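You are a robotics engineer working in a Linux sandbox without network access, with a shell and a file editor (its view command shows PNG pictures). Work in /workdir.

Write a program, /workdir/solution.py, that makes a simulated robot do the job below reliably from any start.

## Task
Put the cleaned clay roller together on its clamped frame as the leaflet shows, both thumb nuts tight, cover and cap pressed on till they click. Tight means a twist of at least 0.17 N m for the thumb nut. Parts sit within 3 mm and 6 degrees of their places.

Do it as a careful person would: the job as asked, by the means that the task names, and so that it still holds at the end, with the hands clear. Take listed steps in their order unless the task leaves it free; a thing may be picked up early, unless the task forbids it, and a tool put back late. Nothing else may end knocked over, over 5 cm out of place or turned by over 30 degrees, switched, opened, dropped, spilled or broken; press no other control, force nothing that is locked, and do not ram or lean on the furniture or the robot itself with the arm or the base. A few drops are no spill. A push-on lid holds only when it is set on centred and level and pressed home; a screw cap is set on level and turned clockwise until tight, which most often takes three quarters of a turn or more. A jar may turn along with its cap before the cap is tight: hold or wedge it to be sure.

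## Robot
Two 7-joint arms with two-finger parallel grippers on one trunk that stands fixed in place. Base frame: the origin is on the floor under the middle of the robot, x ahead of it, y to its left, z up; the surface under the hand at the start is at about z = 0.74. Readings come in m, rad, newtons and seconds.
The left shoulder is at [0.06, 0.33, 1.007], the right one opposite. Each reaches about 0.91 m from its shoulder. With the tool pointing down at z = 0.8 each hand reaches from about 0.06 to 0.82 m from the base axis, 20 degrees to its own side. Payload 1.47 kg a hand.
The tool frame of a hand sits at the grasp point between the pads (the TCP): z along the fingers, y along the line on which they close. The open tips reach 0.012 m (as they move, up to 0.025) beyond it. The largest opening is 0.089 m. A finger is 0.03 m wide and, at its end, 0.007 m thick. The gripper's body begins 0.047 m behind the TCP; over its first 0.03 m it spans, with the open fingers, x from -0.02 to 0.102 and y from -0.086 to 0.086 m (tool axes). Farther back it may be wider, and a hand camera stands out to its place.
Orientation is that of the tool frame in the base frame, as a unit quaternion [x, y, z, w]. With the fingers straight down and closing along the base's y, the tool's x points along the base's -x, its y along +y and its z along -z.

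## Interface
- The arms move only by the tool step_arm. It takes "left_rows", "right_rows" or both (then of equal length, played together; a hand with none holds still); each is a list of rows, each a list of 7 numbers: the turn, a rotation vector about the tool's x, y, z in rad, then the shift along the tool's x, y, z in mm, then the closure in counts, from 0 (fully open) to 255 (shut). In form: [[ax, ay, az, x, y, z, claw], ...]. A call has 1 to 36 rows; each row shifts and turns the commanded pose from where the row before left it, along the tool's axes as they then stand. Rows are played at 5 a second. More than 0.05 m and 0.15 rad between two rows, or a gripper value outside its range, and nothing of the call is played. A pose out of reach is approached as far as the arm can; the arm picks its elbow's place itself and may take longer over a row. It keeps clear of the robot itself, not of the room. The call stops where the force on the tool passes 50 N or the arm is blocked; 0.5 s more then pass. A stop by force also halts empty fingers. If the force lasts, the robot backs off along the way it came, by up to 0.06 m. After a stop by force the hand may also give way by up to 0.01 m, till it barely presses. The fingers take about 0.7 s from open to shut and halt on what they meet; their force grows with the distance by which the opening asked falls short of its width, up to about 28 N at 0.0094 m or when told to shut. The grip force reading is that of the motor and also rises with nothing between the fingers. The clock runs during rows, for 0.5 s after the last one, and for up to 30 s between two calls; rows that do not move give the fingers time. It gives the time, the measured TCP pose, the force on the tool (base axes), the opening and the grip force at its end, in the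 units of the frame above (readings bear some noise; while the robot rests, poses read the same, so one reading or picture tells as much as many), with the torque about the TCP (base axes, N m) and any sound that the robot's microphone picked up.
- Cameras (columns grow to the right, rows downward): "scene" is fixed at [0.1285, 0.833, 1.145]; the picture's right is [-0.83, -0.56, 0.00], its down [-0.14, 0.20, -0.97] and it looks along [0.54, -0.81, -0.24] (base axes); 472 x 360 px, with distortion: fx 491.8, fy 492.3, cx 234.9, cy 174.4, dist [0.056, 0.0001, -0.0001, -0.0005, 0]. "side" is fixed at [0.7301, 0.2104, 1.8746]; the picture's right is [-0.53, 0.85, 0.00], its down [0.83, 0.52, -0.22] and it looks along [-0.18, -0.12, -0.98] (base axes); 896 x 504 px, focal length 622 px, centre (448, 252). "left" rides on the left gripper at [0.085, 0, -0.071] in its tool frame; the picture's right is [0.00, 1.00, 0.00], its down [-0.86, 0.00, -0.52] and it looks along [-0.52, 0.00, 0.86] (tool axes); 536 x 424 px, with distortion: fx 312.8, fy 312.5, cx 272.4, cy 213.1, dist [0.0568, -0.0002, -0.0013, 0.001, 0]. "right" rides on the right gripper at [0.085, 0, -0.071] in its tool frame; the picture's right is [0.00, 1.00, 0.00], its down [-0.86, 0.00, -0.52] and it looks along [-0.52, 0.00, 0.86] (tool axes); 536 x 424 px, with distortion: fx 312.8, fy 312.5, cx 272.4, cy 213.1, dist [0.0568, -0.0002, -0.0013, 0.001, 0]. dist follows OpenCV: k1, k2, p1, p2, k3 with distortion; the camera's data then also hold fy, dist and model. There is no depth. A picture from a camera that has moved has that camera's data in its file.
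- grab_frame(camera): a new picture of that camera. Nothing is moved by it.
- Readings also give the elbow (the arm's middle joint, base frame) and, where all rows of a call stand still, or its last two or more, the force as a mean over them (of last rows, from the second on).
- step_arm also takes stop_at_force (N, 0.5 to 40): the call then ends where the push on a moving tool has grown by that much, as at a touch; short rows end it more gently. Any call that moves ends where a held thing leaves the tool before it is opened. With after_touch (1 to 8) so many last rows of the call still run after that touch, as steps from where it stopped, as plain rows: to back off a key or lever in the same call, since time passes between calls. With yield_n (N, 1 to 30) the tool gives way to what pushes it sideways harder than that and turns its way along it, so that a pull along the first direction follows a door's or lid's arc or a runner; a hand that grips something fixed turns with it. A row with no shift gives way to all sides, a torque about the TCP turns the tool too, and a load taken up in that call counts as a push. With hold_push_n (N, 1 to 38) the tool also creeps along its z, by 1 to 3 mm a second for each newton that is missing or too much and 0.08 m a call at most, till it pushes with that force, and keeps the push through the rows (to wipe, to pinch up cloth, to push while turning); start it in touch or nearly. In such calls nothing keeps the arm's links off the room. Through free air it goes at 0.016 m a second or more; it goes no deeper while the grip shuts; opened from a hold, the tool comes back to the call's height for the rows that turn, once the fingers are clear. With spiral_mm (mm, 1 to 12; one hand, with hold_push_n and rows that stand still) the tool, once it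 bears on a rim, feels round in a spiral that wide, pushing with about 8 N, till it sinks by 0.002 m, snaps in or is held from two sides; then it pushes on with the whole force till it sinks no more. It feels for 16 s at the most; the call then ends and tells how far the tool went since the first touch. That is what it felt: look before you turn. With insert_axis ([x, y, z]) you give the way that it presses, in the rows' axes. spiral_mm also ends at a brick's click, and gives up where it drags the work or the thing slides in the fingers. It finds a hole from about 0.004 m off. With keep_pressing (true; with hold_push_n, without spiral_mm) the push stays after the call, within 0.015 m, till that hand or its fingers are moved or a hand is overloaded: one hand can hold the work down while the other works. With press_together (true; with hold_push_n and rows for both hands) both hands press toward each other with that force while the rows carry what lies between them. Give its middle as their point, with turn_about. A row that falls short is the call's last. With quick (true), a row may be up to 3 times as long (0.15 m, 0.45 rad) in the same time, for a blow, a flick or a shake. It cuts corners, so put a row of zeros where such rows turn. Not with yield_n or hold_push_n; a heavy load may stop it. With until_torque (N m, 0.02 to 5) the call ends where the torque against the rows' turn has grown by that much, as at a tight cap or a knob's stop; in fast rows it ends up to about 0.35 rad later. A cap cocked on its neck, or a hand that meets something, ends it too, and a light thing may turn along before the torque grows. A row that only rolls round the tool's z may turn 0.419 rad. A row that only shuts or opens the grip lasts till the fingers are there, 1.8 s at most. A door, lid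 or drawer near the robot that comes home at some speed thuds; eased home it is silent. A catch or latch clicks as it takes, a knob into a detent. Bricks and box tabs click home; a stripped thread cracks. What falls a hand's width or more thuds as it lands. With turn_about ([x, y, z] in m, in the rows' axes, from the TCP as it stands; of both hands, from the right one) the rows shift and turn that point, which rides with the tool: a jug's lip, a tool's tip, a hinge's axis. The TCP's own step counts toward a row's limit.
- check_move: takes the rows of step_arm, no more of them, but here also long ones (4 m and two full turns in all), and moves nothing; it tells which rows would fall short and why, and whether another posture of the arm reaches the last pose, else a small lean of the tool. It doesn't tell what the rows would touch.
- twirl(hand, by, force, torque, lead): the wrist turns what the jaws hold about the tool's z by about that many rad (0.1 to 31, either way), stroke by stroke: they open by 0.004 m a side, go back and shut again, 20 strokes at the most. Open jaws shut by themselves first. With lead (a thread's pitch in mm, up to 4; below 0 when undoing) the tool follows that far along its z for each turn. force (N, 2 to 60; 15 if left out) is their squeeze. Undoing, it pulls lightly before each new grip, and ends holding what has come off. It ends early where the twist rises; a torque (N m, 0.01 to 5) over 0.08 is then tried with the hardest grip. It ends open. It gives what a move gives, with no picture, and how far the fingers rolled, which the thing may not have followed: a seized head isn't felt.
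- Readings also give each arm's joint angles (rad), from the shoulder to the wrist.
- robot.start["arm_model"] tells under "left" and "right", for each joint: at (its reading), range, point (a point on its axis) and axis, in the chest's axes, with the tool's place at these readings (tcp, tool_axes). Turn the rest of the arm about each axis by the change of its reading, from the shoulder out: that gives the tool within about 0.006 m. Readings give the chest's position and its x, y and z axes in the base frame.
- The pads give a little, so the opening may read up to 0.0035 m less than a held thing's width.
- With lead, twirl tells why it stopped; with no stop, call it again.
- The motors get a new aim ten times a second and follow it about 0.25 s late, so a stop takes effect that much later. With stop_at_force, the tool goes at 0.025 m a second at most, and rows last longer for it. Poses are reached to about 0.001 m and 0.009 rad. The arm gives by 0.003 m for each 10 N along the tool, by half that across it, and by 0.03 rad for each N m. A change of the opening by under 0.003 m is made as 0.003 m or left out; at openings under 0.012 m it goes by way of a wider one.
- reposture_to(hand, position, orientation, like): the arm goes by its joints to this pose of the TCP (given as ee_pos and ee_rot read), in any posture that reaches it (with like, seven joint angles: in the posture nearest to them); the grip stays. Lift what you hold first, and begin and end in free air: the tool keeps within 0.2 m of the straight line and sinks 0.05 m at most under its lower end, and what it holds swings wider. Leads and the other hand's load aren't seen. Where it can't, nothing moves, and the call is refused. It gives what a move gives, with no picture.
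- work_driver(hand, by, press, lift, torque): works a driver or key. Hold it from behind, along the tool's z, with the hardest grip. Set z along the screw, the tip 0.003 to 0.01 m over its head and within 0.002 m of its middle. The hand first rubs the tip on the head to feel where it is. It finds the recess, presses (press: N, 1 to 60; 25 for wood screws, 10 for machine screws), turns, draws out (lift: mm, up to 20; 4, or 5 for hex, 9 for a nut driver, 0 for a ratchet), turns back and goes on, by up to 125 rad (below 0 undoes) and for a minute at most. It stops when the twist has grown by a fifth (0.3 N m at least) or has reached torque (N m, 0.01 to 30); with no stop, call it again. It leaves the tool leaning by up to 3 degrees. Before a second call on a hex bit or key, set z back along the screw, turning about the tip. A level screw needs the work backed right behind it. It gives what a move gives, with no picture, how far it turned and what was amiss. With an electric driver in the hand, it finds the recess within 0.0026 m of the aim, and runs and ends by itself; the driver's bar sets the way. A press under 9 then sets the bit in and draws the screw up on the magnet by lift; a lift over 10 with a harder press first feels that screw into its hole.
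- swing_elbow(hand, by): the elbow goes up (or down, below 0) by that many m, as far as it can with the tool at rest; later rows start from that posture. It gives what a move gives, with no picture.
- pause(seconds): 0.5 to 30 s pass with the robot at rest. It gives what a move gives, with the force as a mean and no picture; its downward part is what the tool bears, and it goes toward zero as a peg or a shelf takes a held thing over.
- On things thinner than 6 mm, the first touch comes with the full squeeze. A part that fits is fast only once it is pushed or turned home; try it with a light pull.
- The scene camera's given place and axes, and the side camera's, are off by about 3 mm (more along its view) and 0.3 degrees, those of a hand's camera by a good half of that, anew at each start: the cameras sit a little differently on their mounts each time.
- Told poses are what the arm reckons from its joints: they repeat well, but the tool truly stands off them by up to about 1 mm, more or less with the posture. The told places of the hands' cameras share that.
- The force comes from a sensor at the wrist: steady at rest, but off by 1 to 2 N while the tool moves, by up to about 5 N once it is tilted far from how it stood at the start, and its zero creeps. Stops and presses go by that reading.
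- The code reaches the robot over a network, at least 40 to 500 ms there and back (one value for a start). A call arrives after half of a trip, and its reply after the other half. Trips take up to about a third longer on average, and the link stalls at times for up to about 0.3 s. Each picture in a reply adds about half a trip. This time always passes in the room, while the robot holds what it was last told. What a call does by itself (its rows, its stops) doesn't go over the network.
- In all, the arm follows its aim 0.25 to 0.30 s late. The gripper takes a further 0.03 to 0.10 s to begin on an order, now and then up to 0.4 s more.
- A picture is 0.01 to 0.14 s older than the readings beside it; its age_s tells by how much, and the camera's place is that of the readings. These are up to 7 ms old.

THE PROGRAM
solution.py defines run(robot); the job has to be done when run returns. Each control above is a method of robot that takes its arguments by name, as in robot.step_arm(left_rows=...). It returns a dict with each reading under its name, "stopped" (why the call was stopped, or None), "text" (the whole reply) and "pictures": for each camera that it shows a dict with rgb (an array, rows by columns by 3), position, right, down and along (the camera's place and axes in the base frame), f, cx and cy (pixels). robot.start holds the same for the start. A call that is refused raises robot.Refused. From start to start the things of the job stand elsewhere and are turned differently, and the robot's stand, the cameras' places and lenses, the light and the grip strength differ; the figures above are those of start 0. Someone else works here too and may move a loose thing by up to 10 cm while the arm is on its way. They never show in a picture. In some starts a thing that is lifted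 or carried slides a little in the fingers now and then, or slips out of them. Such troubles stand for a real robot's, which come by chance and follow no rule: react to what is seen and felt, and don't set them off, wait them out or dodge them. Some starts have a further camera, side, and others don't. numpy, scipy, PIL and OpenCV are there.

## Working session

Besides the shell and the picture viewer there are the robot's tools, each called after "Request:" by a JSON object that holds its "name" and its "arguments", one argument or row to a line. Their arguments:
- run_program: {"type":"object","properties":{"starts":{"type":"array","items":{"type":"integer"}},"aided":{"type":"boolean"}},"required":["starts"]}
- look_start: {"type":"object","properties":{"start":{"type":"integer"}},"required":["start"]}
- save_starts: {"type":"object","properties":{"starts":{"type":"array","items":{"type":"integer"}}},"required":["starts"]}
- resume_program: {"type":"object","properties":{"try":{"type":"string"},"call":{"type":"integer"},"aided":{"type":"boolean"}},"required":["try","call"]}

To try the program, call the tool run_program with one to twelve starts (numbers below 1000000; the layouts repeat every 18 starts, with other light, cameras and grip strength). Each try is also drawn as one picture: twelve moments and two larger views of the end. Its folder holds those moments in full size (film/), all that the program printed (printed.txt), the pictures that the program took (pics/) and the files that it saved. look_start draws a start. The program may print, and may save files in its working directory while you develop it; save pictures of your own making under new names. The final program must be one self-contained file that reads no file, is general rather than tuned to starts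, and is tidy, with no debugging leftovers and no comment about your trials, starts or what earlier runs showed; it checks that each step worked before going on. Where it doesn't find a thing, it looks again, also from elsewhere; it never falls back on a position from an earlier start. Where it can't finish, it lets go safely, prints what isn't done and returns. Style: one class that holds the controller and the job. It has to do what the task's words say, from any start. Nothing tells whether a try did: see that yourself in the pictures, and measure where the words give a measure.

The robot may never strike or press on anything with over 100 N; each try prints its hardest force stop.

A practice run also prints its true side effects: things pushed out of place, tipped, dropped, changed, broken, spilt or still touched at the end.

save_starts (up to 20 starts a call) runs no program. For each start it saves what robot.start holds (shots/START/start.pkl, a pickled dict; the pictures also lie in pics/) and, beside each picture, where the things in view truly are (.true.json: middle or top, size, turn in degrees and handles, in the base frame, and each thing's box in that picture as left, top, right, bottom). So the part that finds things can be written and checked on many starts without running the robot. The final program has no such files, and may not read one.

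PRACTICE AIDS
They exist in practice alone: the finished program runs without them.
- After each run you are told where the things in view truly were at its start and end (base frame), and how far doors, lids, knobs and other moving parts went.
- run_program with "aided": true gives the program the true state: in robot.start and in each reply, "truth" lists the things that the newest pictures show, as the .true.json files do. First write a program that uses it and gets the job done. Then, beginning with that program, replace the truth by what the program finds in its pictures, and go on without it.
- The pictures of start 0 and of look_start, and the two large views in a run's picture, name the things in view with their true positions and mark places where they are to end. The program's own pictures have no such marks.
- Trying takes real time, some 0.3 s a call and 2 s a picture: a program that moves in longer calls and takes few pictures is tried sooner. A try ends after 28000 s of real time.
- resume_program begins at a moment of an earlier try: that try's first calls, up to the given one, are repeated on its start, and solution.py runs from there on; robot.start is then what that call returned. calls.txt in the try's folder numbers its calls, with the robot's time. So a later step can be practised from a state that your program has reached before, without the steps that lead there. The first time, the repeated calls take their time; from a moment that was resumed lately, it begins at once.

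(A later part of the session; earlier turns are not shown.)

```bash
cd /workdir && cat src/c_parts.py src/d_hand.py
```

```text
# ---------------------------------------------------------------- the parts

TABLE = 740.0
FRONT, BACK = (51.1, -12.5), (51.1, 12.5)
RODS = (-58.2, -13.0), (-4.1, 13.0)
SQUARE = oblong(1, 1)


def cheek_outline():
    wide, narrow = oblong(152, 65.7, 7), oblong(152, 53.6, 7)
    taper = np.array([(28.6, 32.85), (15.8, 26.8)])
    return np.concatenate([wide[:7], taper, narrow[7:21], taper[::-1] * (1, -1), wide[21:]])


def teeth_outline():
    tooth = np.array([(9.7, -1.5), (14.3, -0.6), (14.3, 0.6), (9.7, 1.5)])
    return np.concatenate([tooth @ turn(Z, 30 * k)[:2, :2].T for k in range(12)])


def hole(radius, bottom, top, at=(0, 0)):
    return turned([(radius, bottom), (radius, top)], None, at)


def band(width, bottom, top, spins=None, at=(0, 0)):
    """A stretch of a part that the pads can hold; spins lists the headings, if not all will do."""
    return Record(width=width, bottom=bottom, top=top, spins=spins, at=at)


def roller(name, length):
    return build([turned([(3.5, 0), (5, 2), (5, 15), (11, 15), (11, 114), (5, 114), (5, 125)], 'steel'),
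                  solid(SQUARE, [(7, 125), (7, length - 4), (3.6, length)], 'steel')],
                 name, 'steel', 90, 2.0, stances=[LYING], bands=[band(22, 96, 114), band(22, 60, 96)])


# A stance is a tilt and the heading of the side that the part is tipped onto.
UPRIGHT, LYING, INVERTED = (0, 0), (90, 0), (180, 0)

FRAME = build([slab(oblong(240, 119.5), 0.3, 11.3, 'wood'), slab(cheek_outline(), 11.3, 29.5, 'green')]
              + [hole(8, 18, 29.5, at) for at in (FRONT, BACK)]
              + [turned([(4, 29.5), (4, 162), (2.5, 165.5)], 'steel', at) for at in RODS]
              + [slab(oblong(34, 20), 11.3, 33.5, 'black', (u, 0)) for u in (-88.5, 88.5)]
              + [solid(ring(6, 30), [(6.1, 33.5), (6.1, 38.2)], 'steel', (u, 0)) for u in (-92, 92)],
              'frame', 'green', 360, 2.5, twins=(0, 180))
BOARD = build([slab(oblong(195, 159.4), 0.3, 20.3, 'wood')], 'parts board', 'wood', 180, 3.5)
SHEET = build([slab(oblong(456, 316), -2, 0, 'paper', (0, 158))], 'leaflet', 'paper', 360, 5.0)
BUSH = build([turned([(7.1, 0), (7.1, 9.4), (9.55, 9.4), (9.55, 17)], 'brass'), hole(5.8, 0, 17)],
             'bush', 'brass', 0, stances=[UPRIGHT, INVERTED, (83, 0)], bands=[band(19, 9.4, 17)])
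LONG_ROLLER, SHORT_ROLLER = roller('long roller', 167), roller('short roller', 144)
TUBE = build([turned([(7.8, 0), (7.8, 108.6)], 'black'), hole(4.5, 0, 108.6)], 'spacer tube', 'black', 0, 2.0,
             stances=[UPRIGHT, LYING], bands=[band(15.6, 87, 108.6)])
PLATE = build([slab(cheek_outline(), 0.4, 11.2, 'green')]
              + [hole(5.7, 0, 12, at) for at in (FRONT, BACK)] + [hole(4.6, 0, 12, at) for at in RODS],
              'side plate', 'green', 360, 2.0, twins=(0, 180), bands=[band(54, 0, 12, (0, 180), (-3, 0))])
NUT = build([turned([(7.7, 0), (7.7, 5.2), (12.1, 5.2), (12.1, 16)], 'brass'), hole(4.9, 0, 16)],
            'thumb nut', 'brass', 0, stances=[UPRIGHT, INVERTED, LYING], bands=[band(24.5, 5.2, 16)])
GEAR = build([slab(teeth_outline(), 0, 6.3, 'ivory'), turned([(9, 6.3), (9, 15.8)], 'ivory'),
              slab(7.7 * SQUARE, 0, 16)], 'gear', 'ivory', 90, twins=(0, 30, 60),
             stances=[UPRIGHT, INVERTED, (119, 0)], bands=[band(18, 7, 16), band(28.4, 0, 6.3)])
COVER = build([slab(oblong(37, 62, 5), 0, 20.6, 'pink'), slab(oblong(33, 58, 3), 0, 18.4),
               hole(5.8, 0, 21, (0, -12.6))], 'cover', 'pink', 360, twins=(0, 180),
              stances=[UPRIGHT, INVERTED, (90, 90), (90, 270), LYING, (90, 180)],
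              bands=[band(37, 7, 21, (90, 270)), band(62, 7, 21, (0, 180))])
CRANK = build([turned([(9.55, 0), (9.55, 9)], 'steel'), slab(oblong(63, 10), 0, 4.8, 'steel', (31.5, 0)),
               turned([(7.9, 4.8), (8.9, 7.5), (8.9, 38.5), (6, 42.8)], 'brown', (54, 0)), slab(8.2 * SQUARE, 0, 9)],
              'crank', 'brown', 360, stances=[UPRIGHT, LYING, (90, 180)],
              bands=[band(19, 0, 9, (0, 180)), band(17.8, 12, 38, at=(54, 0))])
CAP = build([turned([(8.9, 0), (8.9, 13.7), (6, 16.8)], 'black'), hole(5.5, 0, 14)],
            'cap', 'black', 0, stances=[UPRIGHT, INVERTED, LYING], bands=[band(18, 2, 14)])

# Where parts stand on the parts board, in its axes or in those turned by a half turn.
SLOTS = {LONG_ROLLER: [(64.7, 50, 6)], SHORT_ROLLER: [(-2.2, 50, 6)], TUBE: [(-69.6, 50, 21), (-69.6, -50, 21)],
         BUSH: [(64.7, -50, 10.9), (-2.2, -50, 10.9)]}


def step(model, at, height, entry, yaw=0.0, push=0.0, click=False):
    """A part's seat on the frame, how far above it the part first engages, and the push it takes."""
    return Record(model=model, seat=shift(*at, height) @ turn(Z, yaw), entry=entry, push=push, click=click)


LEAFLET = [step(BUSH, BACK, 21, 9, push=10), step(BUSH, FRONT, 21, 9, push=10),
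           step(LONG_ROLLER, FRONT, 23, 15), step(SHORT_ROLLER, BACK, 23, 15, yaw=15),
           step(TUBE, RODS[1], 30, 136), step(TUBE, RODS[0], 30, 136),
           step(PLATE, (0, 0), 139, 51),
           step(NUT, RODS[1], 151, 15), step(NUT, RODS[0], 151, 15),
           step(GEAR, FRONT, 151, 39), step(GEAR, BACK, 151, 16, yaw=15),
           step(COVER, (FRONT[0], 0), 151, 24, push=30, click=True),
           step(CRANK, FRONT, 172, 18),
           step(CAP, FRONT, 181, 9, push=30, click=True)]


# ---------------------------------------------------------------- the hand

OPEN = 88.8
SLACK = 9.0  # the fingers open this much wider than the part
CAMERA_MOUNT = shift(85.0, 0, -70.5) @ turn(Y, -31.13) @ turn(Z, 90)


def tip_reach(opening):
    """How far the fingertips stand beyond the TCP; their linkage swings on a circle."""
    return np.sqrt(55.0 ** 2 - (opening / 2 - 8.9) ** 2) - 30.0


def hand_boxes(opening):
    """Boxes (low corner, high corner) in tool axes that enclose the hand; the pads come first."""
    w, tip = opening / 2, tip_reach(opening)
    finger = [((-16, w, tip - 40), (16, w + 7, tip)),
              ((-9, w + 7, tip - 42), (9, w + 13, tip - 10)),
              ((-15, min(w + 3, 16), -50), (15, w + 20, tip - 40)),
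              ((-8, w + 20, tip - 60), (8, w + 34, tip - 46)),
              ((-8, w + 20, tip - 100), (8, min(w + 53, 88), tip - 58))]
    boxes = []
    for (x0, y0, z0), (x1, y1, z1) in finger:
        boxes += [((x0, y0, z0), (x1, y1, z1)), ((x0, -y1, z0), (x1, -y0, z1))]
    boxes += [((-25, -55, -80), (34, 55, -46)), ((-32, -55, -120), (36, 55, -80)),
              ((-38, -55, -180), (38, 55, -120)), ((-59, -18, -121), (-30, 18, -79)),
              ((36, -6, -128), (76, 6, -94)), ((73, -16, -102), (113, 16, -64))]
    return np.array(boxes, float)


def cropped(points, low, high):
    for axis in (2, 0, 1):
        points = points.compress((points[:, axis] > low[axis]) & (points[:, axis] < high[axis]), 0)
    return points


def box_gaps(boxes, points):
    """Signed distance from each box (rows) to each point (columns)."""
    x, y, z = (np.maximum(boxes[:, :1, k] - points[:, k], points[:, k] - boxes[:, 1:, k]) for k in range(3))
    outside = np.sqrt(np.maximum(x, 0) ** 2 + np.maximum(y, 0) ** 2 + np.maximum(z, 0) ** 2)
    return outside + np.minimum(np.maximum(np.maximum(x, y), z), 0)


def hand_room(tool, opening, cloud, least):
    """Gaps (8 at most) from the fingers, their links and the hand's body to the table or the cloud,
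    or None if one is under the least. Links and body need more room, so theirs are scaled down."""
    boxes, gaps = hand_boxes(opening), []
    middles, halves = apply(tool, boxes.mean(1)), np.ptp(boxes, axis=1) @ np.abs(tool[:3, :3]).T / 2
    for group, scale in ((slice(0, 4), 1.0), (slice(4, 10), 2.0), (slice(10, None), 2.5)):
        low, high = (middles - halves)[group].min(0), (middles + halves)[group].max(0)
        near = cropped(cloud, low - 8 * scale, high + 8 * scale)
        near = cropped(apply(inverse(tool), near), boxes[group, 0].min(0) - 8 * scale,
                       boxes[group, 1].max(0) + 8 * scale)
        gaps.append(box_gaps(boxes[group], near).min(initial=low[2] - TABLE) / scale)
        if gaps[-1] < least:
            return None
    return np.minimum(gaps, 8.0)


def behind_boxes(boxes, eye, points):
    """Which points a box hides from the eye."""
    rays = points - eye
    spans = (boxes[:, :, None] - eye) / np.where(np.abs(rays) < 1e-9, 1e-9, rays)
    enter, leave = spans.min(1).max(2), spans.max(1).min(2)
    return ((enter < leave) & (enter > 0) & (enter < 1)).any(0)


def grasp_of(hold, spin):
    """The tool's pose in the part's axes, for a hold that is spun about the part's z."""
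    return shift(*hold.middle) @ turn(Z, spin) @ hold.tool


@functools.cache
def holds(model):
    """The ways to hold this part, the firmest and most upright first."""
    found = []
    for stretch in model.bands:
        spine = np.linspace((*stretch.at, stretch.bottom), (*stretch.at, stretch.top), 30)
        tip, length = tip_reach(stretch.width), stretch.top - stretch.bottom
        for pitch, aside, depth in itertools.product(range(-45, 46, 15), (0, -5, 5, -10, 10),
                                                     (0, 1.5, 3, 4.5, 6, 9, 12)):
            hold = Record(width=stretch.width, spins=stretch.spins or range(0, 360, 15), pitch=pitch,
                          middle=spine.mean(0), tool=downward(0, pitch) @ shift(-aside, 0, depth - tip))
            to_tool = inverse(grasp_of(hold, hold.spins[0]))
            x, _, z = apply(to_tool, spine).T
            contact = length * np.mean((np.abs(x) < 14) & (z < tip - 0.3))
            if contact > 3 and box_gaps(hand_boxes(stretch.width + 4), apply(to_tool, model.cloud)).min() > 1.2:
                hold.cost = (0.5 * abs(pitch / 15) ** 1.5 + (aside / 10) ** 2
                             + 2 * (min(length, 16) / min(contact, 16) - 1) + 0.02 * depth)
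                found.append(hold)
    return sorted(found, key=lambda hold: hold.cost)


# ---------------------------------------------------------------- the arm

HANDS = 'left', 'right'
ARM_LENGTH, WRIST_BACK, WRIST_ASIDE = 649.0, 247.0, 76.0


def wrist_of(shoulder, tool):
    """The wrist's centre, and the twist of its last joint (0 with the camera facing away)."""
    flange = tool[:3, 3] - WRIST_BACK * tool[:3, 2]
    away = unit((flange - shoulder) @ tool[:3, :3] * (1, 1, 0))
    return flange - WRIST_ASIDE * tool[:3, :3] @ away, -np.degrees(np.arctan2(away[1], away[0]))


def tool_at(shoulder, position, axis, twist):
    """The tool's pose at this position, pointing along axis, with that twist of the wrist."""
    across = unit(np.cross(axis, position - shoulder))
    pose = shift(*position)
    pose[:3, :3] = np.c_[np.cross(across, axis), across, axis]
    return pose @ turn(Z, twist)


def strain(shoulder, tool):
    """A cost that rises toward the limits of the arm's reach and of its wrist."""
    wrist, twist = wrist_of(shoulder, tool)
    slack = ARM_LENGTH - np.linalg.norm(wrist - shoulder)
    if not 6 < slack < 500 or abs(twist) > 166:
        return np.inf
    return (max(45 - slack, slack - 430, 0) / 25) ** 2 + (max(abs(twist) - 130, 0) / 25) ** 2


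def arm_room(shoulder, tool, cloud):
    """The gap between the cloud and the wrist or the forearm, taken at its lowest."""
    wrist = wrist_of(shoulder, tool)[0]
    spine = np.r_[np.linspace(tool[:3, 3] - 190 * tool[:3, 2], tool[:3, 3] - WRIST_BACK * tool[:3, 2], 2),
                  np.linspace(wrist, (wrist + shoulder) / 2, 7)]
    high = cloud[cloud[:, 2] > spine[:, 2].min() - 80]
    return np.linalg.norm(high - spine[:, None], axis=2).min(initial=spine[:, 2].min() - TABLE) - 55


def eased(path, stride=45.0):
    """Poses along path(0 to 1), one for each row, starting and ending gently."""
    fine = [path(share) for share in np.linspace(0, 1, 13)]
    effort = 12 * max(max(distance(a, b) / stride, angle_between(a, b) / 7.5) for a, b in zip(fine, fine[1:]))
    return [path(s * s * (3 - 2 * s)) for s in np.linspace(0, 1, int(1.5 * effort) + 3)[1:]]


def straight(start, goal, stride=45.0):
    return eased(lambda share: blend(start, goal, share), stride)


def rows_along(poses, claw):
    return [[*map(float, spin_between(a, b)), *map(float, apply(inverse(a), b[:3, 3])), claw]
            for a, b in zip(poses, poses[1:])]
```

```bash
cd /workdir && cat src/e_see.py src/f_find.py
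```

```text
# ---------------------------------------------------------------- pictures

def told_camera(picture):
    pose = shift(*1000 * np.array(picture['position']))
    pose[:3, :3] = Rotation.from_matrix(np.c_[picture['right'], picture['down'], picture['along']]).as_matrix()
    return pose


def gradients(rgb, blur):
    """The picture smoothed, its colour gradients, and the brightness to measure them against."""
    smooth = cv2.GaussianBlur(np.asarray(rgb, np.float32), (0, 0), blur)
    return Record(rgb=smooth, level=cv2.GaussianBlur(smooth.mean(2), (0, 0), 2.0)[..., None] + 30,
                  slopes=[cv2.Scharr(smooth, -1, *order, scale=1 / 32) for order in ((1, 0), (0, 1))])


def make_shot(picture, tool, opening):
    """A hand camera's picture with its gradients, its lens and the state of the hand."""
    lens = np.array([[picture['f'], 0, picture['cx']],
                     [0, picture.get('fy', picture['f']), picture['cy']], [0, 0, 1.0]])
    return Record(**vars(gradients(picture['rgb'], 0.7)), tool=tool, opening=opening, lens=lens,
                  dist=np.array(picture.get('dist', [0] * 5), float))


def project(shot, points):
    local = (points - shot.pose[:3, 3]) @ shot.pose[:3, :3]
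    depth = np.maximum(local[..., 2], 1.0)
    x, y = np.clip(local[..., 0] / depth, -3, 3), np.clip(local[..., 1] / depth, -3, 3)
    k1, k2, p1, p2, k3 = shot.dist
    r = x * x + y * y
    gain = 1 + r * (k1 + r * (k2 + r * k3))
    u = x * gain + 2 * p1 * x * y + p2 * (r + 2 * x * x)
    v = y * gain + 2 * p2 * x * y + p1 * (r + 2 * y * y)
    return np.stack([u, v], -1) * shot.lens.diagonal()[:2] + shot.lens[:2, 2]


def on_level(shot, pixels, z):
    """Where the rays through these pixels meet the level plane at height z."""
    flat = cv2.undistortPoints(np.array(pixels, float).reshape(-1, 1, 2), shot.lens, shot.dist)[:, 0]
    rays = np.c_[flat, np.ones(len(flat))] @ shot.pose[:3, :3].T
    return shot.pose[:3, 3] + rays * ((z - shot.pose[2, 3]) / np.minimum(rays[:, 2:], -1e-3))


def sample(image, pixels):
    flat = pixels.reshape(-1, 2).astype(np.float32)
    rows = np.resize(flat, (len(flat) // 1024 + 1, 1024, 2))
    values = cv2.remap(image, rows, None, cv2.INTER_LINEAR, borderMode=cv2.BORDER_REPLICATE)
    return values.reshape(-1, image.shape[2])[:len(flat)].reshape(pixels.shape[:-1] + image.shape[2:])


def in_view(shot, points, margin=0.5):
    """Which points lie in the picture and are not hidden by the fingers."""
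    pixels = project(shot, points)
    seen = np.all((pixels > 3) & (pixels < np.array(shot.rgb.shape[1::-1]) - 4), 1)
    seen &= (points - shot.pose[:3, 3]) @ shot.pose[:3, 2] > 20
    to_tool = inverse(shot.tool)
    fingers = hand_boxes(shot.opening)[:-3] + np.array([[-margin], [margin]])
    seen[seen] = ~behind_boxes(fingers, apply(to_tool, shot.pose[:3, 3]), apply(to_tool, points[seen]))
    return seen


def hidden_by(model, pose, eye, points, start=0.6):
    """Which points the model, standing at this pose, hides from the eye."""
    to_model = inverse(pose)
    points = apply(to_model, points)
    rays = unit(apply(to_model, eye) - points)
    spans = (np.array([model.low, model.high])[:, None] - points) / np.where(rays == 0, 1e-9, rays)
    enter, leave = np.maximum(spans.min(0).max(1), start), spans.max(0).min(1)
    hidden = enter < leave
    steps = enter[hidden, None] + (leave - enter)[hidden, None] * np.linspace(0, 1, 36) ** 1.6
    hidden[hidden] = inside(model.solids, points[hidden, None] + rays[hidden, None] * steps[..., None]).any(1)
    return hidden


def visible(shot, points, others):
    seen = in_view(shot, points)
    for model, pose in others:
        seen[seen] = ~hidden_by(model, pose, shot.pose[:3, 3], points[seen])
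    return seen


def facing_edges(model, eye):
    """Points and directions of the edges that the eye sees (model axes), and which are outlines."""
    facing = np.einsum('nkj,nj->nk', model.edges[:, 2:], eye - model.edges[:, 0]) > 0
    outline = facing[:, 0] != facing[:, 1]
    chosen = np.flatnonzero(outline | (model.sharp & facing[:, 0]))
    lifted = model.edges[chosen, 0] + 0.15 * (model.edges[chosen, 2] + model.edges[chosen, 3])
    chosen = chosen[~hidden_by(model, np.eye(4), eye, lifted)]
    return model.edges[chosen, 0], model.edges[chosen, 1], outline[chosen]


def facing_skin(model, eye, count=200):
    """Some of the surface points that the eye sees (model axes), and their colours."""
    chosen = np.flatnonzero(np.sum(model.normals * unit(eye - model.skin), 1) > 0.4)
    chosen = np.random.default_rng(0).permutation(chosen)[:count]
    chosen = chosen[~hidden_by(model, np.eye(4), eye, model.skin[chosen] + 2.5 * model.normals[chosen])]
    return model.skin[chosen], model.colours[chosen]


def in_sight(facing, model, pose, shot, others=()):
    """Those of the model's facing edges or skin that show in the picture."""
    found = facing(model, apply(inverse(pose), shot.pose[:3, 3]))
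    seen = visible(shot, apply(pose, found[0]), others)
    return [values[seen] for values in found]


def picture_normals(shot, points, directions):
    pixels = project(shot, points)
    along = unit(project(shot, points + 0.1 * directions) - pixels)
    return pixels, np.stack([along[..., 1], -along[..., 0]], -1)


def edge_strength(shot, pixels, normals):
    """The colour gradient across an edge with these normals, less a share of that along it."""
    dx, dy = (sample(slope, pixels) for slope in shot.slopes)
    across = np.linalg.norm(dx * normals[..., :1] + dy * normals[..., 1:], axis=-1)
    along = np.linalg.norm(dy * normals[..., :1] - dx * normals[..., 1:], axis=-1)
    return np.maximum(across - 0.7 * along, 0)


def nearest_edges(shot, pixels, normals, reach):
    """For each pixel the offset, along its normal, of the likeliest edge, and its clearness (0 to 1)."""
    offsets = np.arange(-reach - 0.5, reach + 0.6, 0.5)
    strength = edge_strength(shot, pixels[:, None] + offsets[:, None] * normals[:, None], normals[:, None])
    before, here, after = strength[:, :-2], strength[:, 1:-1], strength[:, 2:]
    contrast = here / sample(shot.level, pixels)
    clearness = np.where((here >= before) & (here > after), contrast ** 2 / (contrast ** 2 + 0.04 ** 2), 0)
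    best = np.argmax(clearness * np.exp(-0.8 * (offsets[1:-1] / reach) ** 2), 1)
    pick = np.arange(len(pixels)), best
    fine = 0.25 * (after - before)[pick] / np.maximum((2 * here - before - after)[pick], 1e-6)
    return offsets[1:-1][best] + np.clip(fine, -0.25, 0.25), clearness[pick]


def fit(model, pose, shots, spread, reaches=(5, 3, 2, 1.5), axes=np.eye(3), others=(), pivot=None):
    """Aligns the model's edges with the pictures'. spread tells how far the given pose may be
    off along and about the axes. Returns the pose and the share of the edges that were seen."""
    basis = np.kron(np.eye(2), axes) * np.array(spread, float)
    centre = apply(pose, model.centre if pivot is None else pivot)
    state, support = np.zeros(6), 0.0
    for reach in reaches:
        current = nudged(pose, basis @ state, centre)
        slopes, offsets, weights, outlines = [], [], [], []
        for shot in shots:
            points, directions, outline = in_sight(facing_edges, model, current, shot, others)
            if len(points) < 8:
                continue
            points = apply(current, points)
            pixels, normals = picture_normals(shot, points, directions @ current[:3, :3].T)
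            offset, clearness = nearest_edges(shot, pixels, normals, reach)
            push = np.stack([np.sum((project(shot, points + 0.1 * axis) - pixels) * normals, 1) * 10
                             for axis in np.eye(3)], 1)
            lever = points - centre - (basis @ state)[:3]
            slopes.append(np.c_[push, np.radians(np.cross(lever, push))] @ basis)
            offsets.append(offset)
            weights.append(clearness)
            outlines.append(outline)
        if not slopes:
            return pose, 0.0
        slopes, offsets, weights, outlines = map(np.concatenate, (slopes, offsets, weights, outlines))
        step = np.zeros(6)
        for scale in (reach, reach / 2, reach / 3, reach / 4):
            trust = weights / (1 + ((offsets - slopes @ step) / scale) ** 2) ** 2 * 400 / len(weights)
            step = np.linalg.solve(slopes.T @ (slopes * trust[:, None]) + np.eye(6),
                                   slopes.T @ (trust * offsets) - state)
        state += step
        support = np.average(weights * np.exp(-((offsets - slopes @ step) / 1.1) ** 2),
                             weights=np.where(outlines, 1.0, 0.5))
    return nudged(pose, basis @ state, centre), support


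def finger_outline(opening):
    """Points and directions (tool axes) along the straight outlines of both fingers."""
    lines = [((16, 6.85, -4), (16, 6.85, -16)), ((15, 2.5, -1.15), (15, 6, -1.15)),
             ((11, 0.05, -0.95), (-11, 0.05, -0.95)), ((-14.65, 0.05, -5), (-14.65, 0.05, -34))]
    base = np.array([0, opening / 2, tip_reach(opening)])
    points = np.concatenate([np.linspace(a, b, 16) + base for a, b in lines])
    directions = np.repeat([unit(np.subtract(b, a)) for a, b in lines], 16, axis=0)
    return (np.concatenate([points, points * (1, -1, 1)]),
            np.concatenate([directions, directions * (1, -1, 1)]))


def calibrate(shots):
    """The camera's true seat on the hand, from where the fingers show in its pictures."""
    spread = np.array([1.5, 1.5, 1.5, 0.15, 0.15, 0.15])
    outlines = [finger_outline(shot.opening) for shot in shots]

    def seat(state):
        return nudged(CAMERA_MOUNT, state * spread, CAMERA_MOUNT[:3, 3])

    def misfit(state, marks):
        camera = Record(pose=seat(state), lens=shots[0].lens, dist=shots[0].dist)
        return np.concatenate([np.sum((project(camera, points) - found) * normals, 1) * weight
                               for points, found, normals, weight in marks])

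    state = np.zeros(6)
    for reach in (14, 9, 5, 3, 2):
        camera, marks = Record(pose=seat(state), lens=shots[0].lens, dist=shots[0].dist), []
        for shot, (points, directions) in zip(shots, outlines):
            pixels, normals = picture_normals(camera, points, directions)
            offsets, clearness = nearest_edges(shot, pixels, normals, reach)
            found = pixels + offsets[:, None] * normals
            sides = [sample(shot.rgb, found + side * normals).max(1) for side in (-2.5, 2.5)]
            dark_on_light = np.minimum(*sides) < 0.6 * np.maximum(*sides)
            marks.append((points, found, normals, clearness * dark_on_light))
        state = least_squares(lambda x: np.r_[misfit(x, marks), x * np.sqrt(len(shots)) * 0.5], state,
                              loss='soft_l1' if reach > 5 else 'cauchy', f_scale=reach / 3).x
    return seat(state)


# ---------------------------------------------------------------- finding things

# Shades of each material: log(red / green), log(green / blue) and log(brightness), less the table's.
SHADES = {'table': [(0, 0, 0.05), (0, 0.02, -0.3)],
          'paper': [(0.02, 0.1, 0.35), (0.03, 0.12, 0.1)],
          'wood': [(0.23, 0.37, -0.05), (0.14, 0.2, 0.1), (0.27, 0.4, -0.6)],
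          'brass': [(-0.02, 0.17, 0.35), (0.05, 0.35, 0.3), (0.12, 0.55, 0.15), (0.24, 0.7, -0.2),
                    (0.26, 0.72, -0.7), (0.35, 1, -1.3)],
          'ivory': [(0, 0.09, 0.4), (0.03, 0.15, 0.15), (0.07, 0.2, -0.3)],
          'brown': [(0.26, 0.28, -0.3), (0.3, 0.34, -0.8)],
          'pink': [(0.67, -0.35, 0.05), (0.48, -0.25, 0.1), (0.65, -0.3, -0.6)],
          'green': [(-0.32, 0.1, -0.15), (-0.2, 0.05, 0.1), (-0.28, 0.1, -0.7)],
          'black': [(0.02, 0, -0.8), (0.06, 0.06, -1.3), (0.1, 0.1, -1.8)],
          'steel': [(0, 0, 0.4), (0, 0.02, -0.15), (0.05, 0.06, -0.55), (0.26, 0.4, -0.45)]}
SHADE_SPREAD = np.array([0.09, 0.14, 0.3], np.float32)
LIKELY, SURE = 0.3, 0.45  # credits of a sighting
SURVEY = [(540, 590), (430, 400), (640, 400), (640, 130), (430, 130),
          (430, -140), (640, -140), (640, -410), (430, -410), (540, -600)]
LOOKOUTS = list(itertools.product((420, 660), (520, 270, 20, -230, -480, -700)))
MAP_CORNER, MAP_CELL, MAP_SHAPE = (100, -900), 3, (330, 600)
LEDGES = 0.0, 11.5, 20.3, 29.5  # the table, the frame's foot, the parts board, the frame's cheek


def shades_of(rgb):
    red, green, blue = np.moveaxis(np.log(rgb + 6), -1, 0)
    return np.stack([red - green, green - blue, (red + green + blue) / 3], -1)


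def commonest_shade(shades, guess):
    """The centre of the cluster of shades that lies nearest to the guess."""
    for width in (0.1, 0.07, 0.05, 0.04, 0.04):
        weights = np.exp(-np.sum(((shades - guess) / (width, width, 0.5)) ** 2, 1))
        guess = (weights @ shades + 20 * guess) / (weights.sum() + 20)
    return guess


def likeness(shot, pixels, material):
    """How much (0 to 1) the picture looks like that material at these pixels."""
    shades = (shades_of(sample(shot.rgb, pixels)) - shot.grey)[..., None, :]
    return np.exp(-0.5 * np.min(np.sum(((shades - SHADES[material]) / SHADE_SPREAD) ** 2, -1), -1))


def pixel_grid(shot, spacing):
    height, width = shot.rgb.shape[:2]
    return np.mgrid[4:width - 4:spacing, 4:height - 4:spacing].reshape(2, -1).T


def colour_match(model, pose, shots, others=()):
    """The share of the model's surface in view that has its colour in the pictures."""
    matches = [[]]
    for shot in shots:
        points, colours = in_sight(facing_skin, model, pose, shot, others)
        pixels = project(shot, apply(pose, points))
        matches += [likeness(shot, pixels[colours == colour], colour) for colour in set(colours)]
    matches = np.concatenate(matches)
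    return matches.sum() / (len(matches) + 10)


def resting(model, stance):
    """The model's pose when it rests on the table in this stance, its centre over the origin."""
    pose = turn(X, stance[0]) @ turn(Z, stance[1]) @ shift(*-model.centre)
    return shift(z=TABLE - (apply(pose, model.cloud)[:, 2].min() if stance[0] else -model.centre[2])) @ pose


def cells(points):
    """Indices of these points in a map of the table."""
    return tuple(np.clip((points[..., k] - MAP_CORNER[k]) // MAP_CELL, 0, MAP_SHAPE[k] - 1).astype(int)
                 for k in (0, 1))


def height_map(things):
    heights = np.zeros(MAP_SHAPE, np.float32)
    for model, pose in things:
        points = apply(pose, model.cloud)
        np.maximum.at(heights, cells(points), points[:, 2] - TABLE)
    return cv2.morphologyEx(heights, cv2.MORPH_CLOSE, np.ones((3, 3)))


def ledges(others):
    """Heights over the table at which a thing may stand, each with a map of where it can."""
    heights = height_map([other for other in others if other[0] in (FRAME, BOARD, PLATE)])
    return [(level, cv2.dilate(np.uint8(np.abs(heights - level) < 3), np.ones((7, 7))) > 0) for level in LEDGES]


def edge_match(shot, view, grain, points, directions):
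    """How well (0 to 1) edges at these points agree with the gradients of a blurred view."""
    pixels, normals = picture_normals(shot, points, directions)
    contrast = grain * edge_strength(view, pixels, normals) / sample(view.level, pixels)[..., 0]
    return contrast / (contrast + 0.03)


def grain_of(model, shot, centre):
    """The blur (pixels) at which the model still shows its shape."""
    return max(model.radius * shot.lens[0, 0] / np.linalg.norm(shot.pose[:3, 3] - centre) / 13, 1)


def sweep(model, stance, shot, floors, others):
    """Tries a resting pose at every heading on all that has its colour; gives the best (score, pose) pairs."""
    eye = apply(inverse(stance), (0, 0, TABLE + 370))
    edges, directions, _ = facing_edges(model, eye)
    skin, colours = facing_skin(model, eye, 600)
    inland = np.linalg.norm(skin[:, None] - edges, axis=2).min(1) * (colours == model.colour)
    anchor = apply(stance, skin[np.argmax(inland)])
    grain = grain_of(model, shot, on_level(shot, shot.lens[:2, 2], TABLE)[0])
    view = gradients(shot.rgb, grain)
    pixels = pixel_grid(shot, 1.3 * grain)
    pixels = pixels[likeness(shot, pixels, model.colour) > np.maximum(likeness(shot, pixels, 'table'), 0.25)]
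    if not len(pixels):
        return []
    parts = [other for other in others if other[0].bands]
    spots = [on_level(shot, pixels, anchor[2] + level) for level, _ in floors]
    unclaimed = visible(shot, on_level(shot, pixels, TABLE), parts)
    spots = np.concatenate([points[where[cells(points)] & unclaimed] for points, (_, where) in zip(spots, floors)])
    spots = spots[visible(shot, spots, others)]
    period = model.symmetry if abs(stance[2, 2]) > 0.9 else 360
    spins = [turn(Z, yaw) @ shift(*-anchor) @ stance for yaw in np.arange(0, period or 1, 7.5)]
    spot, spin = np.indices((len(spots), len(spins))).reshape(2, -1)
    scores, random = np.zeros(len(spot)), np.random.default_rng(0)

    def placed(points):
        return np.array([apply(pose, points) for pose in spins])[spin] + spots[spot, None]

    for samples, kept in ((6, 12000), (14, 2000), (40, 300), (100, 300)):
        picked = random.integers(len(edges), size=samples)
        points = placed(edges[picked])
        scores += edge_match(shot, view, grain, points, placed(edges[picked] + directions[picked]) - points).sum(1)
        picked = random.integers(len(skin), size=samples // 2)
        for colour in set(colours[picked]):
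            scores += likeness(shot, project(shot, placed(skin[picked][colours[picked] == colour])), colour).sum(1)
        best = np.argsort(-scores)[:kept]
        scores, spot, spin = scores[best], spot[best], spin[best]
    return distinct(model, [(score / 240, shift(*spots[i]) @ spins[k]) for score, i, k in zip(scores, spot, spin)], 4)


def distinct(model, scored, count):
    """The best of these (score, pose) pairs that differ from one another."""
    chosen = []
    for score, pose in sorted(scored, key=lambda pair: -pair[0]):
        marks = apply(pose, model.centre + model.radius * np.array([0 * Z, Z, X * (model.symmetry == 360)]))
        if all(np.linalg.norm(marks - other, axis=1).max() > 0.35 * model.radius for *_, other in chosen):
            chosen.append((score, pose, marks))
            if len(chosen) == count:
                break
    return [(score, pose) for score, pose, _ in chosen]


def polish(model, pose, shots, reach, others=(), axes=np.eye(3), pivot=None):
    """Searches for a better pose within that reach (along and about the axes), in ever finer rounds."""
    basis, random = np.kron(np.eye(2), axes) * np.array(reach, float), np.random.default_rng(0)
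    centre = apply(pose, model.centre if pivot is None else pivot)
    views = []
    for shot in shots:
        points, directions, _ = in_sight(facing_edges, model, pose, shot, others)
        skin, colours = in_sight(facing_skin, model, pose, shot, others)
        if len(points) > 15:
            picked, grain = random.integers(len(points), size=70), min(grain_of(model, shot, centre), 3)
            views.append((shot, gradients(shot.rgb, grain), grain, apply(pose, points[picked]),
                          directions[picked] @ pose[:3, :3].T, apply(pose, skin[colours == model.colour][:25])))
    states = random.uniform(-1, 1, (700, 6))
    for scatter in (0.2, 0.1, 0.05, 0.0):
        twists = states @ basis.T
        spins, scores = Rotation.from_rotvec(np.radians(twists[:, 3:])).as_matrix(), np.zeros(len(states))

        def moved(points):
            return (points - centre) @ spins.transpose(0, 2, 1) + (centre + twists[:, None, :3])

        for shot, view, grain, points, directions, skin in views:
            scores += edge_match(shot, view, grain, moved(points), directions).sum(1)
            scores += likeness(shot, project(shot, moved(skin)), model.colour).sum(1)
        best = states[np.argsort(-scores)[:12]]
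        states = np.clip(np.r_[best, np.repeat(best, 16, 0) + random.normal(0, scatter, (192, 6))], -1, 1)
    return nudged(pose, basis @ best[0], centre) if views else pose


def credit(model, pose, shots, support, others):
    """How sure (0 to 1) it is that the model stands at this pose, by its edges and its colours."""
    return support * np.sqrt(colour_match(model, pose, shots, others))


def neighbours(model, pose, others):
    centre = apply(pose, model.centre)
    return [(other, place) for other, place in others
            if np.linalg.norm(apply(place, other.centre) - centre) < other.radius + model.radius + 90]


def plausible(model, pose, shots, others):
    """Whether the model would stand clear of the other things, with bare table or one of them around it."""
    others, points = neighbours(model, pose, others), apply(pose, model.coarse)
    centre = apply(pose, model.centre)
    core, rim = points - 3 * unit(points - centre), points + 9 * unit((points - centre) * (1, 1, 0))
    for other, place in others:
        if (inside(other.solids, apply(inverse(place), core)).mean() > 0.25
                or other.bands and np.linalg.norm(apply(place, other.centre) - centre) < 15):
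            return False
    rim[:, 2] = TABLE + 0.5
    around = [likeness(shot, project(shot, rim[visible(shot, rim, [(model, pose), *others])]), 'table')
              for shot in shots]
    return np.mean(np.concatenate([np.ones(8), *around]) > 0.3) > 0.65


def examine(model, pose, shots, others, reach):
    """Settles a pose that may be off by that reach, or turned to a like heading. Gives (credit, pose)."""
    near = neighbours(model, pose, others)
    seeing = [shot for shot in shots if in_view(shot, apply(pose, model.coarse)).mean() > 0.3]
    level = abs(pose[2, 2]) > 0.9
    tipping = 12 if model is PLATE else 0.2 if level else 8
    spin = 10 if model.symmetry or not level else 0
    if reach:
        pose = polish(model, pose, seeing, (reach, reach, tipping * level, tipping, tipping, spin), near)
    spread, results = (3, 3, 0.8 + tipping / 4, tipping / 2, tipping / 2, spin / 2), []
    for yaw in model.twins if reach else (0,):
        twin = pose @ shift(*model.centre) @ turn(Z, yaw) @ shift(*-model.centre)
        twin, support = fit(model, twin, seeing, spread, others=near)
        results.append((credit(model, twin, seeing, support, near), twin))
    return max(results, key=lambda result: result[0])


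def locate(model, shots, others, stances):
    """The likeliest places of such a thing in the pictures, as (credit, pose) pairs."""
    floors = ledges(others)[:None if model.bands else 1]
    found = []
    for stance in stances:
        guesses = [guess for shot in shots for guess in sweep(model, resting(model, stance), shot, floors, others)]
        found += [examine(model, pose, shots, others, 13) for _, pose in distinct(model, guesses, 6)]
    return [(score, pose) for score, pose in found if plausible(model, pose, shots, others)]


def map_points(z):
    x, y = (np.indices(MAP_SHAPE) + 0.5) * MAP_CELL + np.reshape(MAP_CORNER, (2, 1, 1))
    return np.dstack([x, y, np.full(MAP_SHAPE, z)])


def material_maps(shots, z, materials):
    """For each material a map of its mean likeness at height z; 0 where no picture shows."""
    points = map_points(z).reshape(-1, 3)
    sums, counts = np.zeros((len(materials), len(points)), np.float32), np.zeros(len(points), np.float32)
    for shot in shots:
        seen = in_view(shot, points, 2)
        sums[:, seen] += [likeness(shot, project(shot, points[seen]), material) for material in materials]
        counts += seen
    return (sums / np.maximum(counts, 1)).reshape(-1, *MAP_SHAPE)


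def leaflet_pose(contrast, frame):
    """Finds the leaflet by the line behind the frame where the table gives way to paper."""
    strip = np.array(list(itertools.product(range(-210, 211, 20), (-12, -7.5, -3, 3, 7.5, 12), [0])))
    spots = frame[:3, 3] + list(itertools.product(range(100, 400, 2), range(-200, 201, 10), [0]))
    yaws = np.arange(-114, -65, 2)
    scores = np.array([contrast[cells(spots[:, None] + apply(turn(Z, yaw), strip))] @ np.sign(strip[:, 1])
                       for yaw in yaws])
    yaw, spot = np.unravel_index(np.argmax(scores), scores.shape)
    return shift(*spots[spot]) @ turn(Z, yaws[yaw]) @ turn(X, 61)
```

```bash
cd /workdir && cat src/m_move.py src/n_look.py src/p_handle.py
```

```text
# ---------------------------------------------------------------- the robot at work

class Setback(Exception):
    """A step didn't work out as planned."""


class RollerAssembly:
    """Moves the two arms, keeps track of the things on the table, and does the job."""

    def __init__(self, robot):
        self.robot = robot
        self.readings = dict(robot.start)
        self.things = [Record(model=model, pose=None, state='lost', decoys=[])
                       for model in (FRAME, BOARD, *(step.model for step in LEAFLET))]
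        self.frame, self.board = self.things[:2]
        self.frames = {}  # the frame's pose as each arm sees it
        self.clutter, self.bare = np.zeros((0, 3)), np.zeros(MAP_SHAPE, np.uint8)
        self.claws = dict.fromkeys(HANDS, 0)
        self.loads = dict.fromkeys(HANDS)
        self.mounts = dict.fromkeys(HANDS, CAMERA_MOUNT)
        self.greys = dict.fromkeys(HANDS, np.array([0.0, 0.0, 5.0]))
        self.shoulders, self.wrist_senses, self.camera_offsets, self.rests = {}, {}, {}, {}
        for hand, side in zip(HANDS, (1, -1)):
            arm = robot.start['arm_model'][hand]
            self.shoulders[hand] = 1000 * np.add(robot.start['chest position'], arm['point'][1])
            self.wrist_senses[hand] = np.sign(np.dot(arm['axis'][6], arm['tool_axes'][2]))
            self.camera_offsets[hand] = (told_camera(robot.start['pictures'][hand])
                                         - self.tool(hand) @ CAMERA_MOUNT)[:3, 3]
            self.rests[hand] = tool_at(self.shoulders[hand], np.array([430, side * 620, 1060]), -Z, 0)

    # ------------------------------------------------------------ readings and moves

    def call(self, control, **arguments):
        reply = getattr(self.robot, control)(**arguments)
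        self.readings.update(reply)
        return reply

    def tool(self, hand):
        pose = shift(*1000 * np.array(self.readings[hand + '_ee_pos']))
        pose[:3, :3] = Rotation.from_quat(self.readings[hand + '_ee_rot']).as_matrix()
        return pose

    def opening(self, hand):
        return 1000 * self.readings[hand + '_opening']

    def force(self, hand):
        return np.array(self.readings[hand + '_ft_force'])

    def play(self, hand, poses, **options):
        """Leads the tool through these poses; the reply tells whether it was stopped."""
        rows = rows_along([self.tool(hand), *poses], self.claws[hand])
        for first in range(0, len(rows), 36):
            reply = self.call('step_arm', **{hand + '_rows': rows[first:first + 36]}, **options)
            if reply['stopped']:
                break
        return reply

    def glide(self, hand, goal, stride=25.0, **options):
        return self.play(hand, straight(self.tool(hand), goal, stride) + [goal] * 2, **options)

    def settle(self, hand, goal, tolerance=0.45):
        """Goes to a pose nearby, as exactly as the joints allow."""
        for _ in range(4):
            error = inverse(goal) @ self.tool(hand)
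            if np.linalg.norm(error[:3, 3] * (1, 1, 0.6)) < tolerance and angle_between(error, np.eye(4)) < 0.3:
                return
            if self.glide(hand, goal)['stopped']:
                raise Setback('the hand met something')
            tolerance += 0.1

    def set_opening(self, hand, opening):
        self.claws[hand] = int(np.clip(round((OPEN - opening) / 0.35), 0, 255))
        return self.call('step_arm', **{hand + '_rows': [[0] * 6 + [self.claws[hand]]]})

    def in_reach(self, hand, poses):
        """Asks the robot whether the arm can follow these poses from its present posture."""
        picked = np.unique(np.linspace(0, len(poses) - 1, 36).round().astype(int))
        rows = rows_along([self.tool(hand), *(poses[k] for k in picked)], self.claws[hand])
        return 'fall short' not in self.robot.check_move(**{hand + '_rows': rows})['text']

    # ------------------------------------------------------------ paths

    def obstacles(self, *without, detail='cloud'):
        """Surface points of all that stands on the table."""
        points = np.concatenate([self.clutter] + [apply(pose, getattr(model, detail))
                                                  for model, pose in self.others(*without)])
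        return points[points[:, 2] > TABLE + 1.5]

    def passable(self, hand, tool, cloud):
        """Whether the arm and its load have room to spare at this pose of the tool."""
        shoulder, load = self.shoulders[hand], self.loads[hand]
        if np.linalg.norm(wrist_of(shoulder, tool)[0] - shoulder) > ARM_LENGTH - 4:
            return False
        if load:
            pose, model = tool @ inverse(load.grasp), load.model
            gaps = box_gaps(np.array([[model.low, model.high]]), apply(inverse(pose), cloud))
            if gaps.min(initial=apply(pose, model.coarse)[:, 2].min() - TABLE) < 14:
                return False
        return hand_room(tool, self.opening(hand), cloud, 7.5) is not None and arm_room(shoulder, tool, cloud) > 12

    def routes(self, hand, goal):
        """Clear ways to the goal, the lowest first: straight up, across in a bow, and straight down."""
        shoulder, start = self.shoulders[hand], self.tool(hand)
        joint = self.wrist_senses[hand] * np.degrees(self.readings[hand + '_joint angles'][6])
        cloud = self.obstacles(detail='coarse')
        ends = [[lifted for lifted in (shift(z=z) @ pose for z in (0, 15, 35, 70, 110, 150, 190, 240, 300))
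                 if self.passable(hand, lifted, cloud)] for pose in (start, goal)]
        choices = itertools.product(*ends, (0, 50, 110, 180), (0, 0.2, 0.4))
        for a, b, rise, draw in sorted(choices, key=lambda c: c[0][2, 3] + c[1][2, 3] + 1.5 * c[2] + 400 * c[3]):
            twists = joint + wrapped(wrist_of(shoulder, a)[1] - joint), wrist_of(shoulder, b)[1]

            def across(share):
                position = a[:3, 3] + share * (b[:3, 3] - a[:3, 3])
                position += np.sin(np.pi * share) * (rise * Z + draw * (shoulder - position) * (1, 1, 0))
                axis = unit(a[:3, 2] + share * (b[:3, 2] - a[:3, 2]))
                return tool_at(shoulder, position, axis, np.interp(share, (0, 1), twists))

            count = int((distance(a, b) + 2 * rise + 900 * draw + 2 * abs(twists[1] - twists[0])) / 14) + 3
            shares = sorted(np.linspace(0, 1, count)[1:-1], key=lambda share: (share * 61.8) % 1)
            if all(self.passable(hand, across(share), cloud) for share in shares):
                yield ((straight(start, a) if distance(start, a) else []) + eased(across)
                       + (straight(b, goal) if distance(b, goal) else []))

    def travel(self, hand, goal, then=()):
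        """Goes to the goal round the obstacles, in a posture that also reaches the poses after it."""
        other = HANDS[hand == 'left']
        if goal is not self.rests[hand] and not self.loads[other]:
            self.withdraw(other)
        for remedy in (None, self.raise_elbow, self.start_afresh):
            if remedy:
                remedy(hand)
            for poses in itertools.islice(self.routes(hand, goal), 3):
                if self.in_reach(hand, [*poses, *then]):
                    if self.play(hand, poses + [goal] * 2)['stopped'] or distance(self.tool(hand), goal) > 12:
                        raise Setback('the arm was stopped on its way')
                    return
        raise Setback('no way leads there')

    def withdraw(self, hand):
        if distance(self.tool(hand), self.rests[hand]) > 20:
            self.travel(hand, self.rests[hand])
            if abs(self.readings[hand + '_joint angles'][2]) > 0.7:
                self.start_afresh(hand)

    def raise_elbow(self, hand):
        with contextlib.suppress(self.robot.Refused):
            self.call('swing_elbow', hand=hand, by=0.2)

    def start_afresh(self, hand):
        """Takes the arm to its resting place and into a plain posture, far from its joints' ends."""
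        rest = self.rests[hand]
        if distance(self.tool(hand), rest) > 20:
            poses = next(self.routes(hand, rest), [])
            while len(poses) > 1 and not self.in_reach(hand, poses):
                poses = poses[:int(0.8 * len(poses))]
            self.play(hand, poses or [self.tool(hand)])
            self.glide(hand, shift(z=max(rest[2, 3] - self.tool(hand)[2, 3], 0)) @ self.tool(hand))
        with contextlib.suppress(self.robot.Refused):
            self.call('reposture_to', hand=hand, position=list(rest[:3, 3] / 1000),
                      orientation=list(Rotation.from_matrix(rest[:3, :3]).as_quat()),
                      like=[-0.65, 0.0, 0.0, 1.7, 0.0, 1.4, 0.0])

    # ------------------------------------------------------------ looking

    def snap(self, hand):
        picture = self.robot.grab_frame(camera=hand)['pictures'][hand]
        tool = shift(*-self.camera_offsets[hand]) @ told_camera(picture) @ inverse(CAMERA_MOUNT)
        return self.develop(hand, make_shot(picture, tool, self.opening(hand)))

    def develop(self, hand, shot):
        """Gives a picture its camera's true pose, and the shade that the table has in it."""
        shot.hand, shot.pose = hand, shot.tool @ self.mounts[hand]
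        shot.grey = commonest_shade(shades_of(sample(shot.rgb, pixel_grid(shot, 6))), self.greys[hand])
        return shot

    def overview(self, x, y):
        """A picture from high above this spot, or as near to it as an arm gets."""
        hand = HANDS[int(y < 0)]
        shoulder, camera = self.shoulders[hand], downward(90 if hand == 'left' else -90) @ turn(Z, 90)
        tool = shift(max(x, 400), y, TABLE + 370) @ camera @ inverse(CAMERA_MOUNT)
        while np.linalg.norm(wrist_of(shoulder, tool)[0] - shoulder) > ARM_LENGTH - 15:
            tool = shift(*10 * unit((shoulder - tool[:3, 3]) * (1, 1, 0))) @ tool
        self.travel(hand, tool)
        return self.snap(hand)

    def tune_camera(self, hand, shots):
        self.mounts[hand] = calibrate(shots)
        middle = map_points(TABLE)[57:200:2, 200:400:2].reshape(-1, 3)
        shades = np.concatenate([shades_of(sample(shot.rgb, project(shot, middle[in_view(shot, middle)])))
                                 for shot in shots])
        self.greys[hand] = commonest_shade(shades, np.median(shades, 0))
        for shot in shots:
            self.develop(hand, shot)

    def others(self, *without):
        """Model and pose of all else whose place is known."""
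        return [(thing.model, thing.pose) for thing in self.things
                if thing not in without and thing.state not in ('held', 'lost')]

    def recognise(self, thing, shots):
        """Looks for a thing in these pictures: in its slots, upright, and then in any stance."""
        model, others = thing.model, self.others(thing)
        slots = [self.board.pose @ turn(Z, yaw) @ shift(*slot) for slot in SLOTS.get(model, ())
                 for yaw in (0, 180) if self.board.state != 'lost']
        slots = [slot for slot in slots if all(np.hypot(*(slot - pose)[:2, 3]) > 8 for _, pose in others)]
        for stances in (None, model.stances[:1], model.stances[1:]):
            found = ([examine(model, slot, shots, others, 0) for slot in slots] if stances is None
                     else locate(model, shots, others, stances))
            found = [(score, pose) for score, pose in found if score > LIKELY
                     and all(np.linalg.norm(apply(pose, model.centre) - decoy) > 12 for decoy in thing.decoys)]
            if found:
                thing.pose, thing.state = max(found, key=lambda pair: pair[0])[1], 'loose'
                return True
        return False

    def search(self, thing):
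        """Looks for a thing anew, first where it was last and then all over the table."""
        spots = LOOKOUTS
        if thing.pose is not None:
            last = thing.pose[:2, 3]
            spots = [last, last + (0, 70), *sorted(spots, key=lambda spot: np.linalg.norm(spot - last))]
        shots = []
        for spot in spots:
            with contextlib.suppress(Setback):
                shots = [*shots[-1:], self.overview(*spot)]
            if thing.model in SLOTS and thing.model is not BUSH:
                self.recognise(self.board, shots)
            if self.recognise(thing, shots):
                return
        raise Setback(f'the {thing.model.name} is nowhere to be seen')

    def survey(self):
        """Looks the table over, and finds the frame, the parts and what stands in the way."""
        for hand in HANDS:
            self.start_afresh(hand)
        shots = [self.overview(*spot) for spot in SURVEY]
        for hand in HANDS:
            self.tune_camera(hand, [shot for shot in shots if shot.hand == hand])
        self.take_stock(shots)

    def take_stock(self, shots):
        if not self.recognise(self.frame, shots):
            self.search(self.frame)
        self.frame.state = 'fixed'
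        for hand in HANDS:
            self.frames[hand] = fit(FRAME, self.frame.pose, [shot for shot in shots if shot.hand == hand],
                                    (2, 2, 1, 0.1, 0.1, 0.5))[0]
        table, paper, wood = material_maps(shots, TABLE + 2, ('table', 'paper', 'wood'))
        self.things.append(Record(model=SHEET, pose=leaflet_pose(paper - table, self.frame.pose), state='fixed'))
        for thing in sorted(self.things, key=lambda thing: -thing.model.radius):
            if thing.state == 'lost':
                self.recognise(thing, shots)
        self.bare = cv2.medianBlur(np.uint8(table > 0.55), 5)
        known = cv2.dilate(np.uint8(height_map(self.others()) > 2), np.ones((7, 7)))
        wooden = map_points(TABLE)[(cv2.medianBlur(np.uint8(wood > 0.6), 3) > 0) & (known == 0)]
        self.clutter = np.concatenate([wooden + z * Z for z in (4, 8, 12)])

    # ------------------------------------------------------------ choosing a grasp

    def station_costs(self, tools, hold, lift, cloud):
        """For each hand (rows) the cost of working at each of these poses of the tool."""
        costs = np.array([[max(strain(self.shoulders[hand], shift(z=z) @ tool) for z in (0, lift))
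                           if tool[2, 2] < -0.6 else np.inf for tool in tools] for hand in HANDS])
        for k in np.flatnonzero(costs.min(0) < np.inf):
            gaps = hand_room(tools[k], hold.width + SLACK, cloud, 1.2)
            costs[:, k] += np.inf if gaps is None else np.sum(4 / gaps - 0.5)
            for h, hand in enumerate(HANDS):
                if costs[h, k] < np.inf and arm_room(self.shoulders[hand], tools[k], cloud) < 15:
                    costs[h, k] = np.inf
        return costs

    def choose_grasp(self, part, target, entry):
        """The best hand and grasp to take the part to the target, or None."""
        cloud = self.obstacles(part)
        clouds = [cloud[np.linalg.norm(cloud[:, :2] - pose[:2, 3], axis=1) < 330] for pose in (part.pose, target)]
        best, tried = Record(cost=np.inf), 0
        for hold in holds(part.model.name):
            if hold.cost > best.cost or tried > 14:
                break
            grasps = [grasp_of(hold, spin) for spin in hold.spins]
            picks = self.station_costs([part.pose @ grasp for grasp in grasps], hold, 55, clouds[0])
            if hold.cost + picks.min() >= best.cost:
                continue
            places = self.station_costs([target @ grasp for grasp in grasps], hold, entry + 20, clouds[1])
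            turns = np.subtract.outer(hold.spins, hold.spins)
            costs = hold.cost + picks[:, :, None] + places[:, None]
            costs[:, turns % (part.model.symmetry or 15) != 0] = np.inf
            h, pick, place = np.unravel_index(np.argmin(costs), costs.shape)
            tried += costs.min() < np.inf
            if costs.min() < best.cost:
                best = Record(cost=costs.min(), hand=HANDS[h], hold=hold, grasp=grasps[pick],
                              target=target @ grasps[place] @ inverse(grasps[pick]))
        return best if best.cost < np.inf else None

    # ------------------------------------------------------------ handling

    def lower(self, hand, goal, force=7.0):
        """Moves slowly to the goal, and tells whether the tool got there without a touch."""
        before = self.force(hand)
        for _ in range(4):
            if not self.glide(hand, goal, stride=5, stop_at_force=force)['stopped']:
                return True
            if np.linalg.norm(self.force(hand) - before) > 0.4 * force:
                break
        return False

    def pick(self, part, plan):
        hand, hold = plan.hand, plan.hold
        self.set_opening(hand, hold.width + SLACK)
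        self.travel(hand, shift(z=55) @ part.pose @ plan.grasp, then=[part.pose @ plan.grasp])
        shots = [self.snap(hand)]
        self.refine(part, shots)
        self.glide(hand, shift(z=25) @ part.pose @ plan.grasp)
        shots.append(self.snap(hand))
        self.refine(part, shots)
        goal = part.pose @ plan.grasp
        self.settle(hand, shift(z=22) @ goal)
        if not self.lower(hand, goal):
            raise Setback('the fingers met something')
        self.settle(hand, goal, 0.6)
        offset = apply(inverse(self.tool(hand)), goal[:3, 3]) * (1, 0, 1)
        self.set_opening(hand, 0)
        if not -4 < self.opening(hand) - hold.width < 2:
            raise Setback('the fingers missed it')
        part.grasp, part.state, self.loads[hand] = plan.grasp @ shift(*-offset), 'held', part
        self.glide(hand, shift(z=40) @ self.tool(hand), stride=8)

    def release(self, hand):
        part = self.loads[hand]
        part.pose, part.state, self.loads[hand] = self.tool(hand) @ inverse(part.grasp), 'loose', None
        self.set_opening(hand, self.opening(hand) + SLACK + 1)
```

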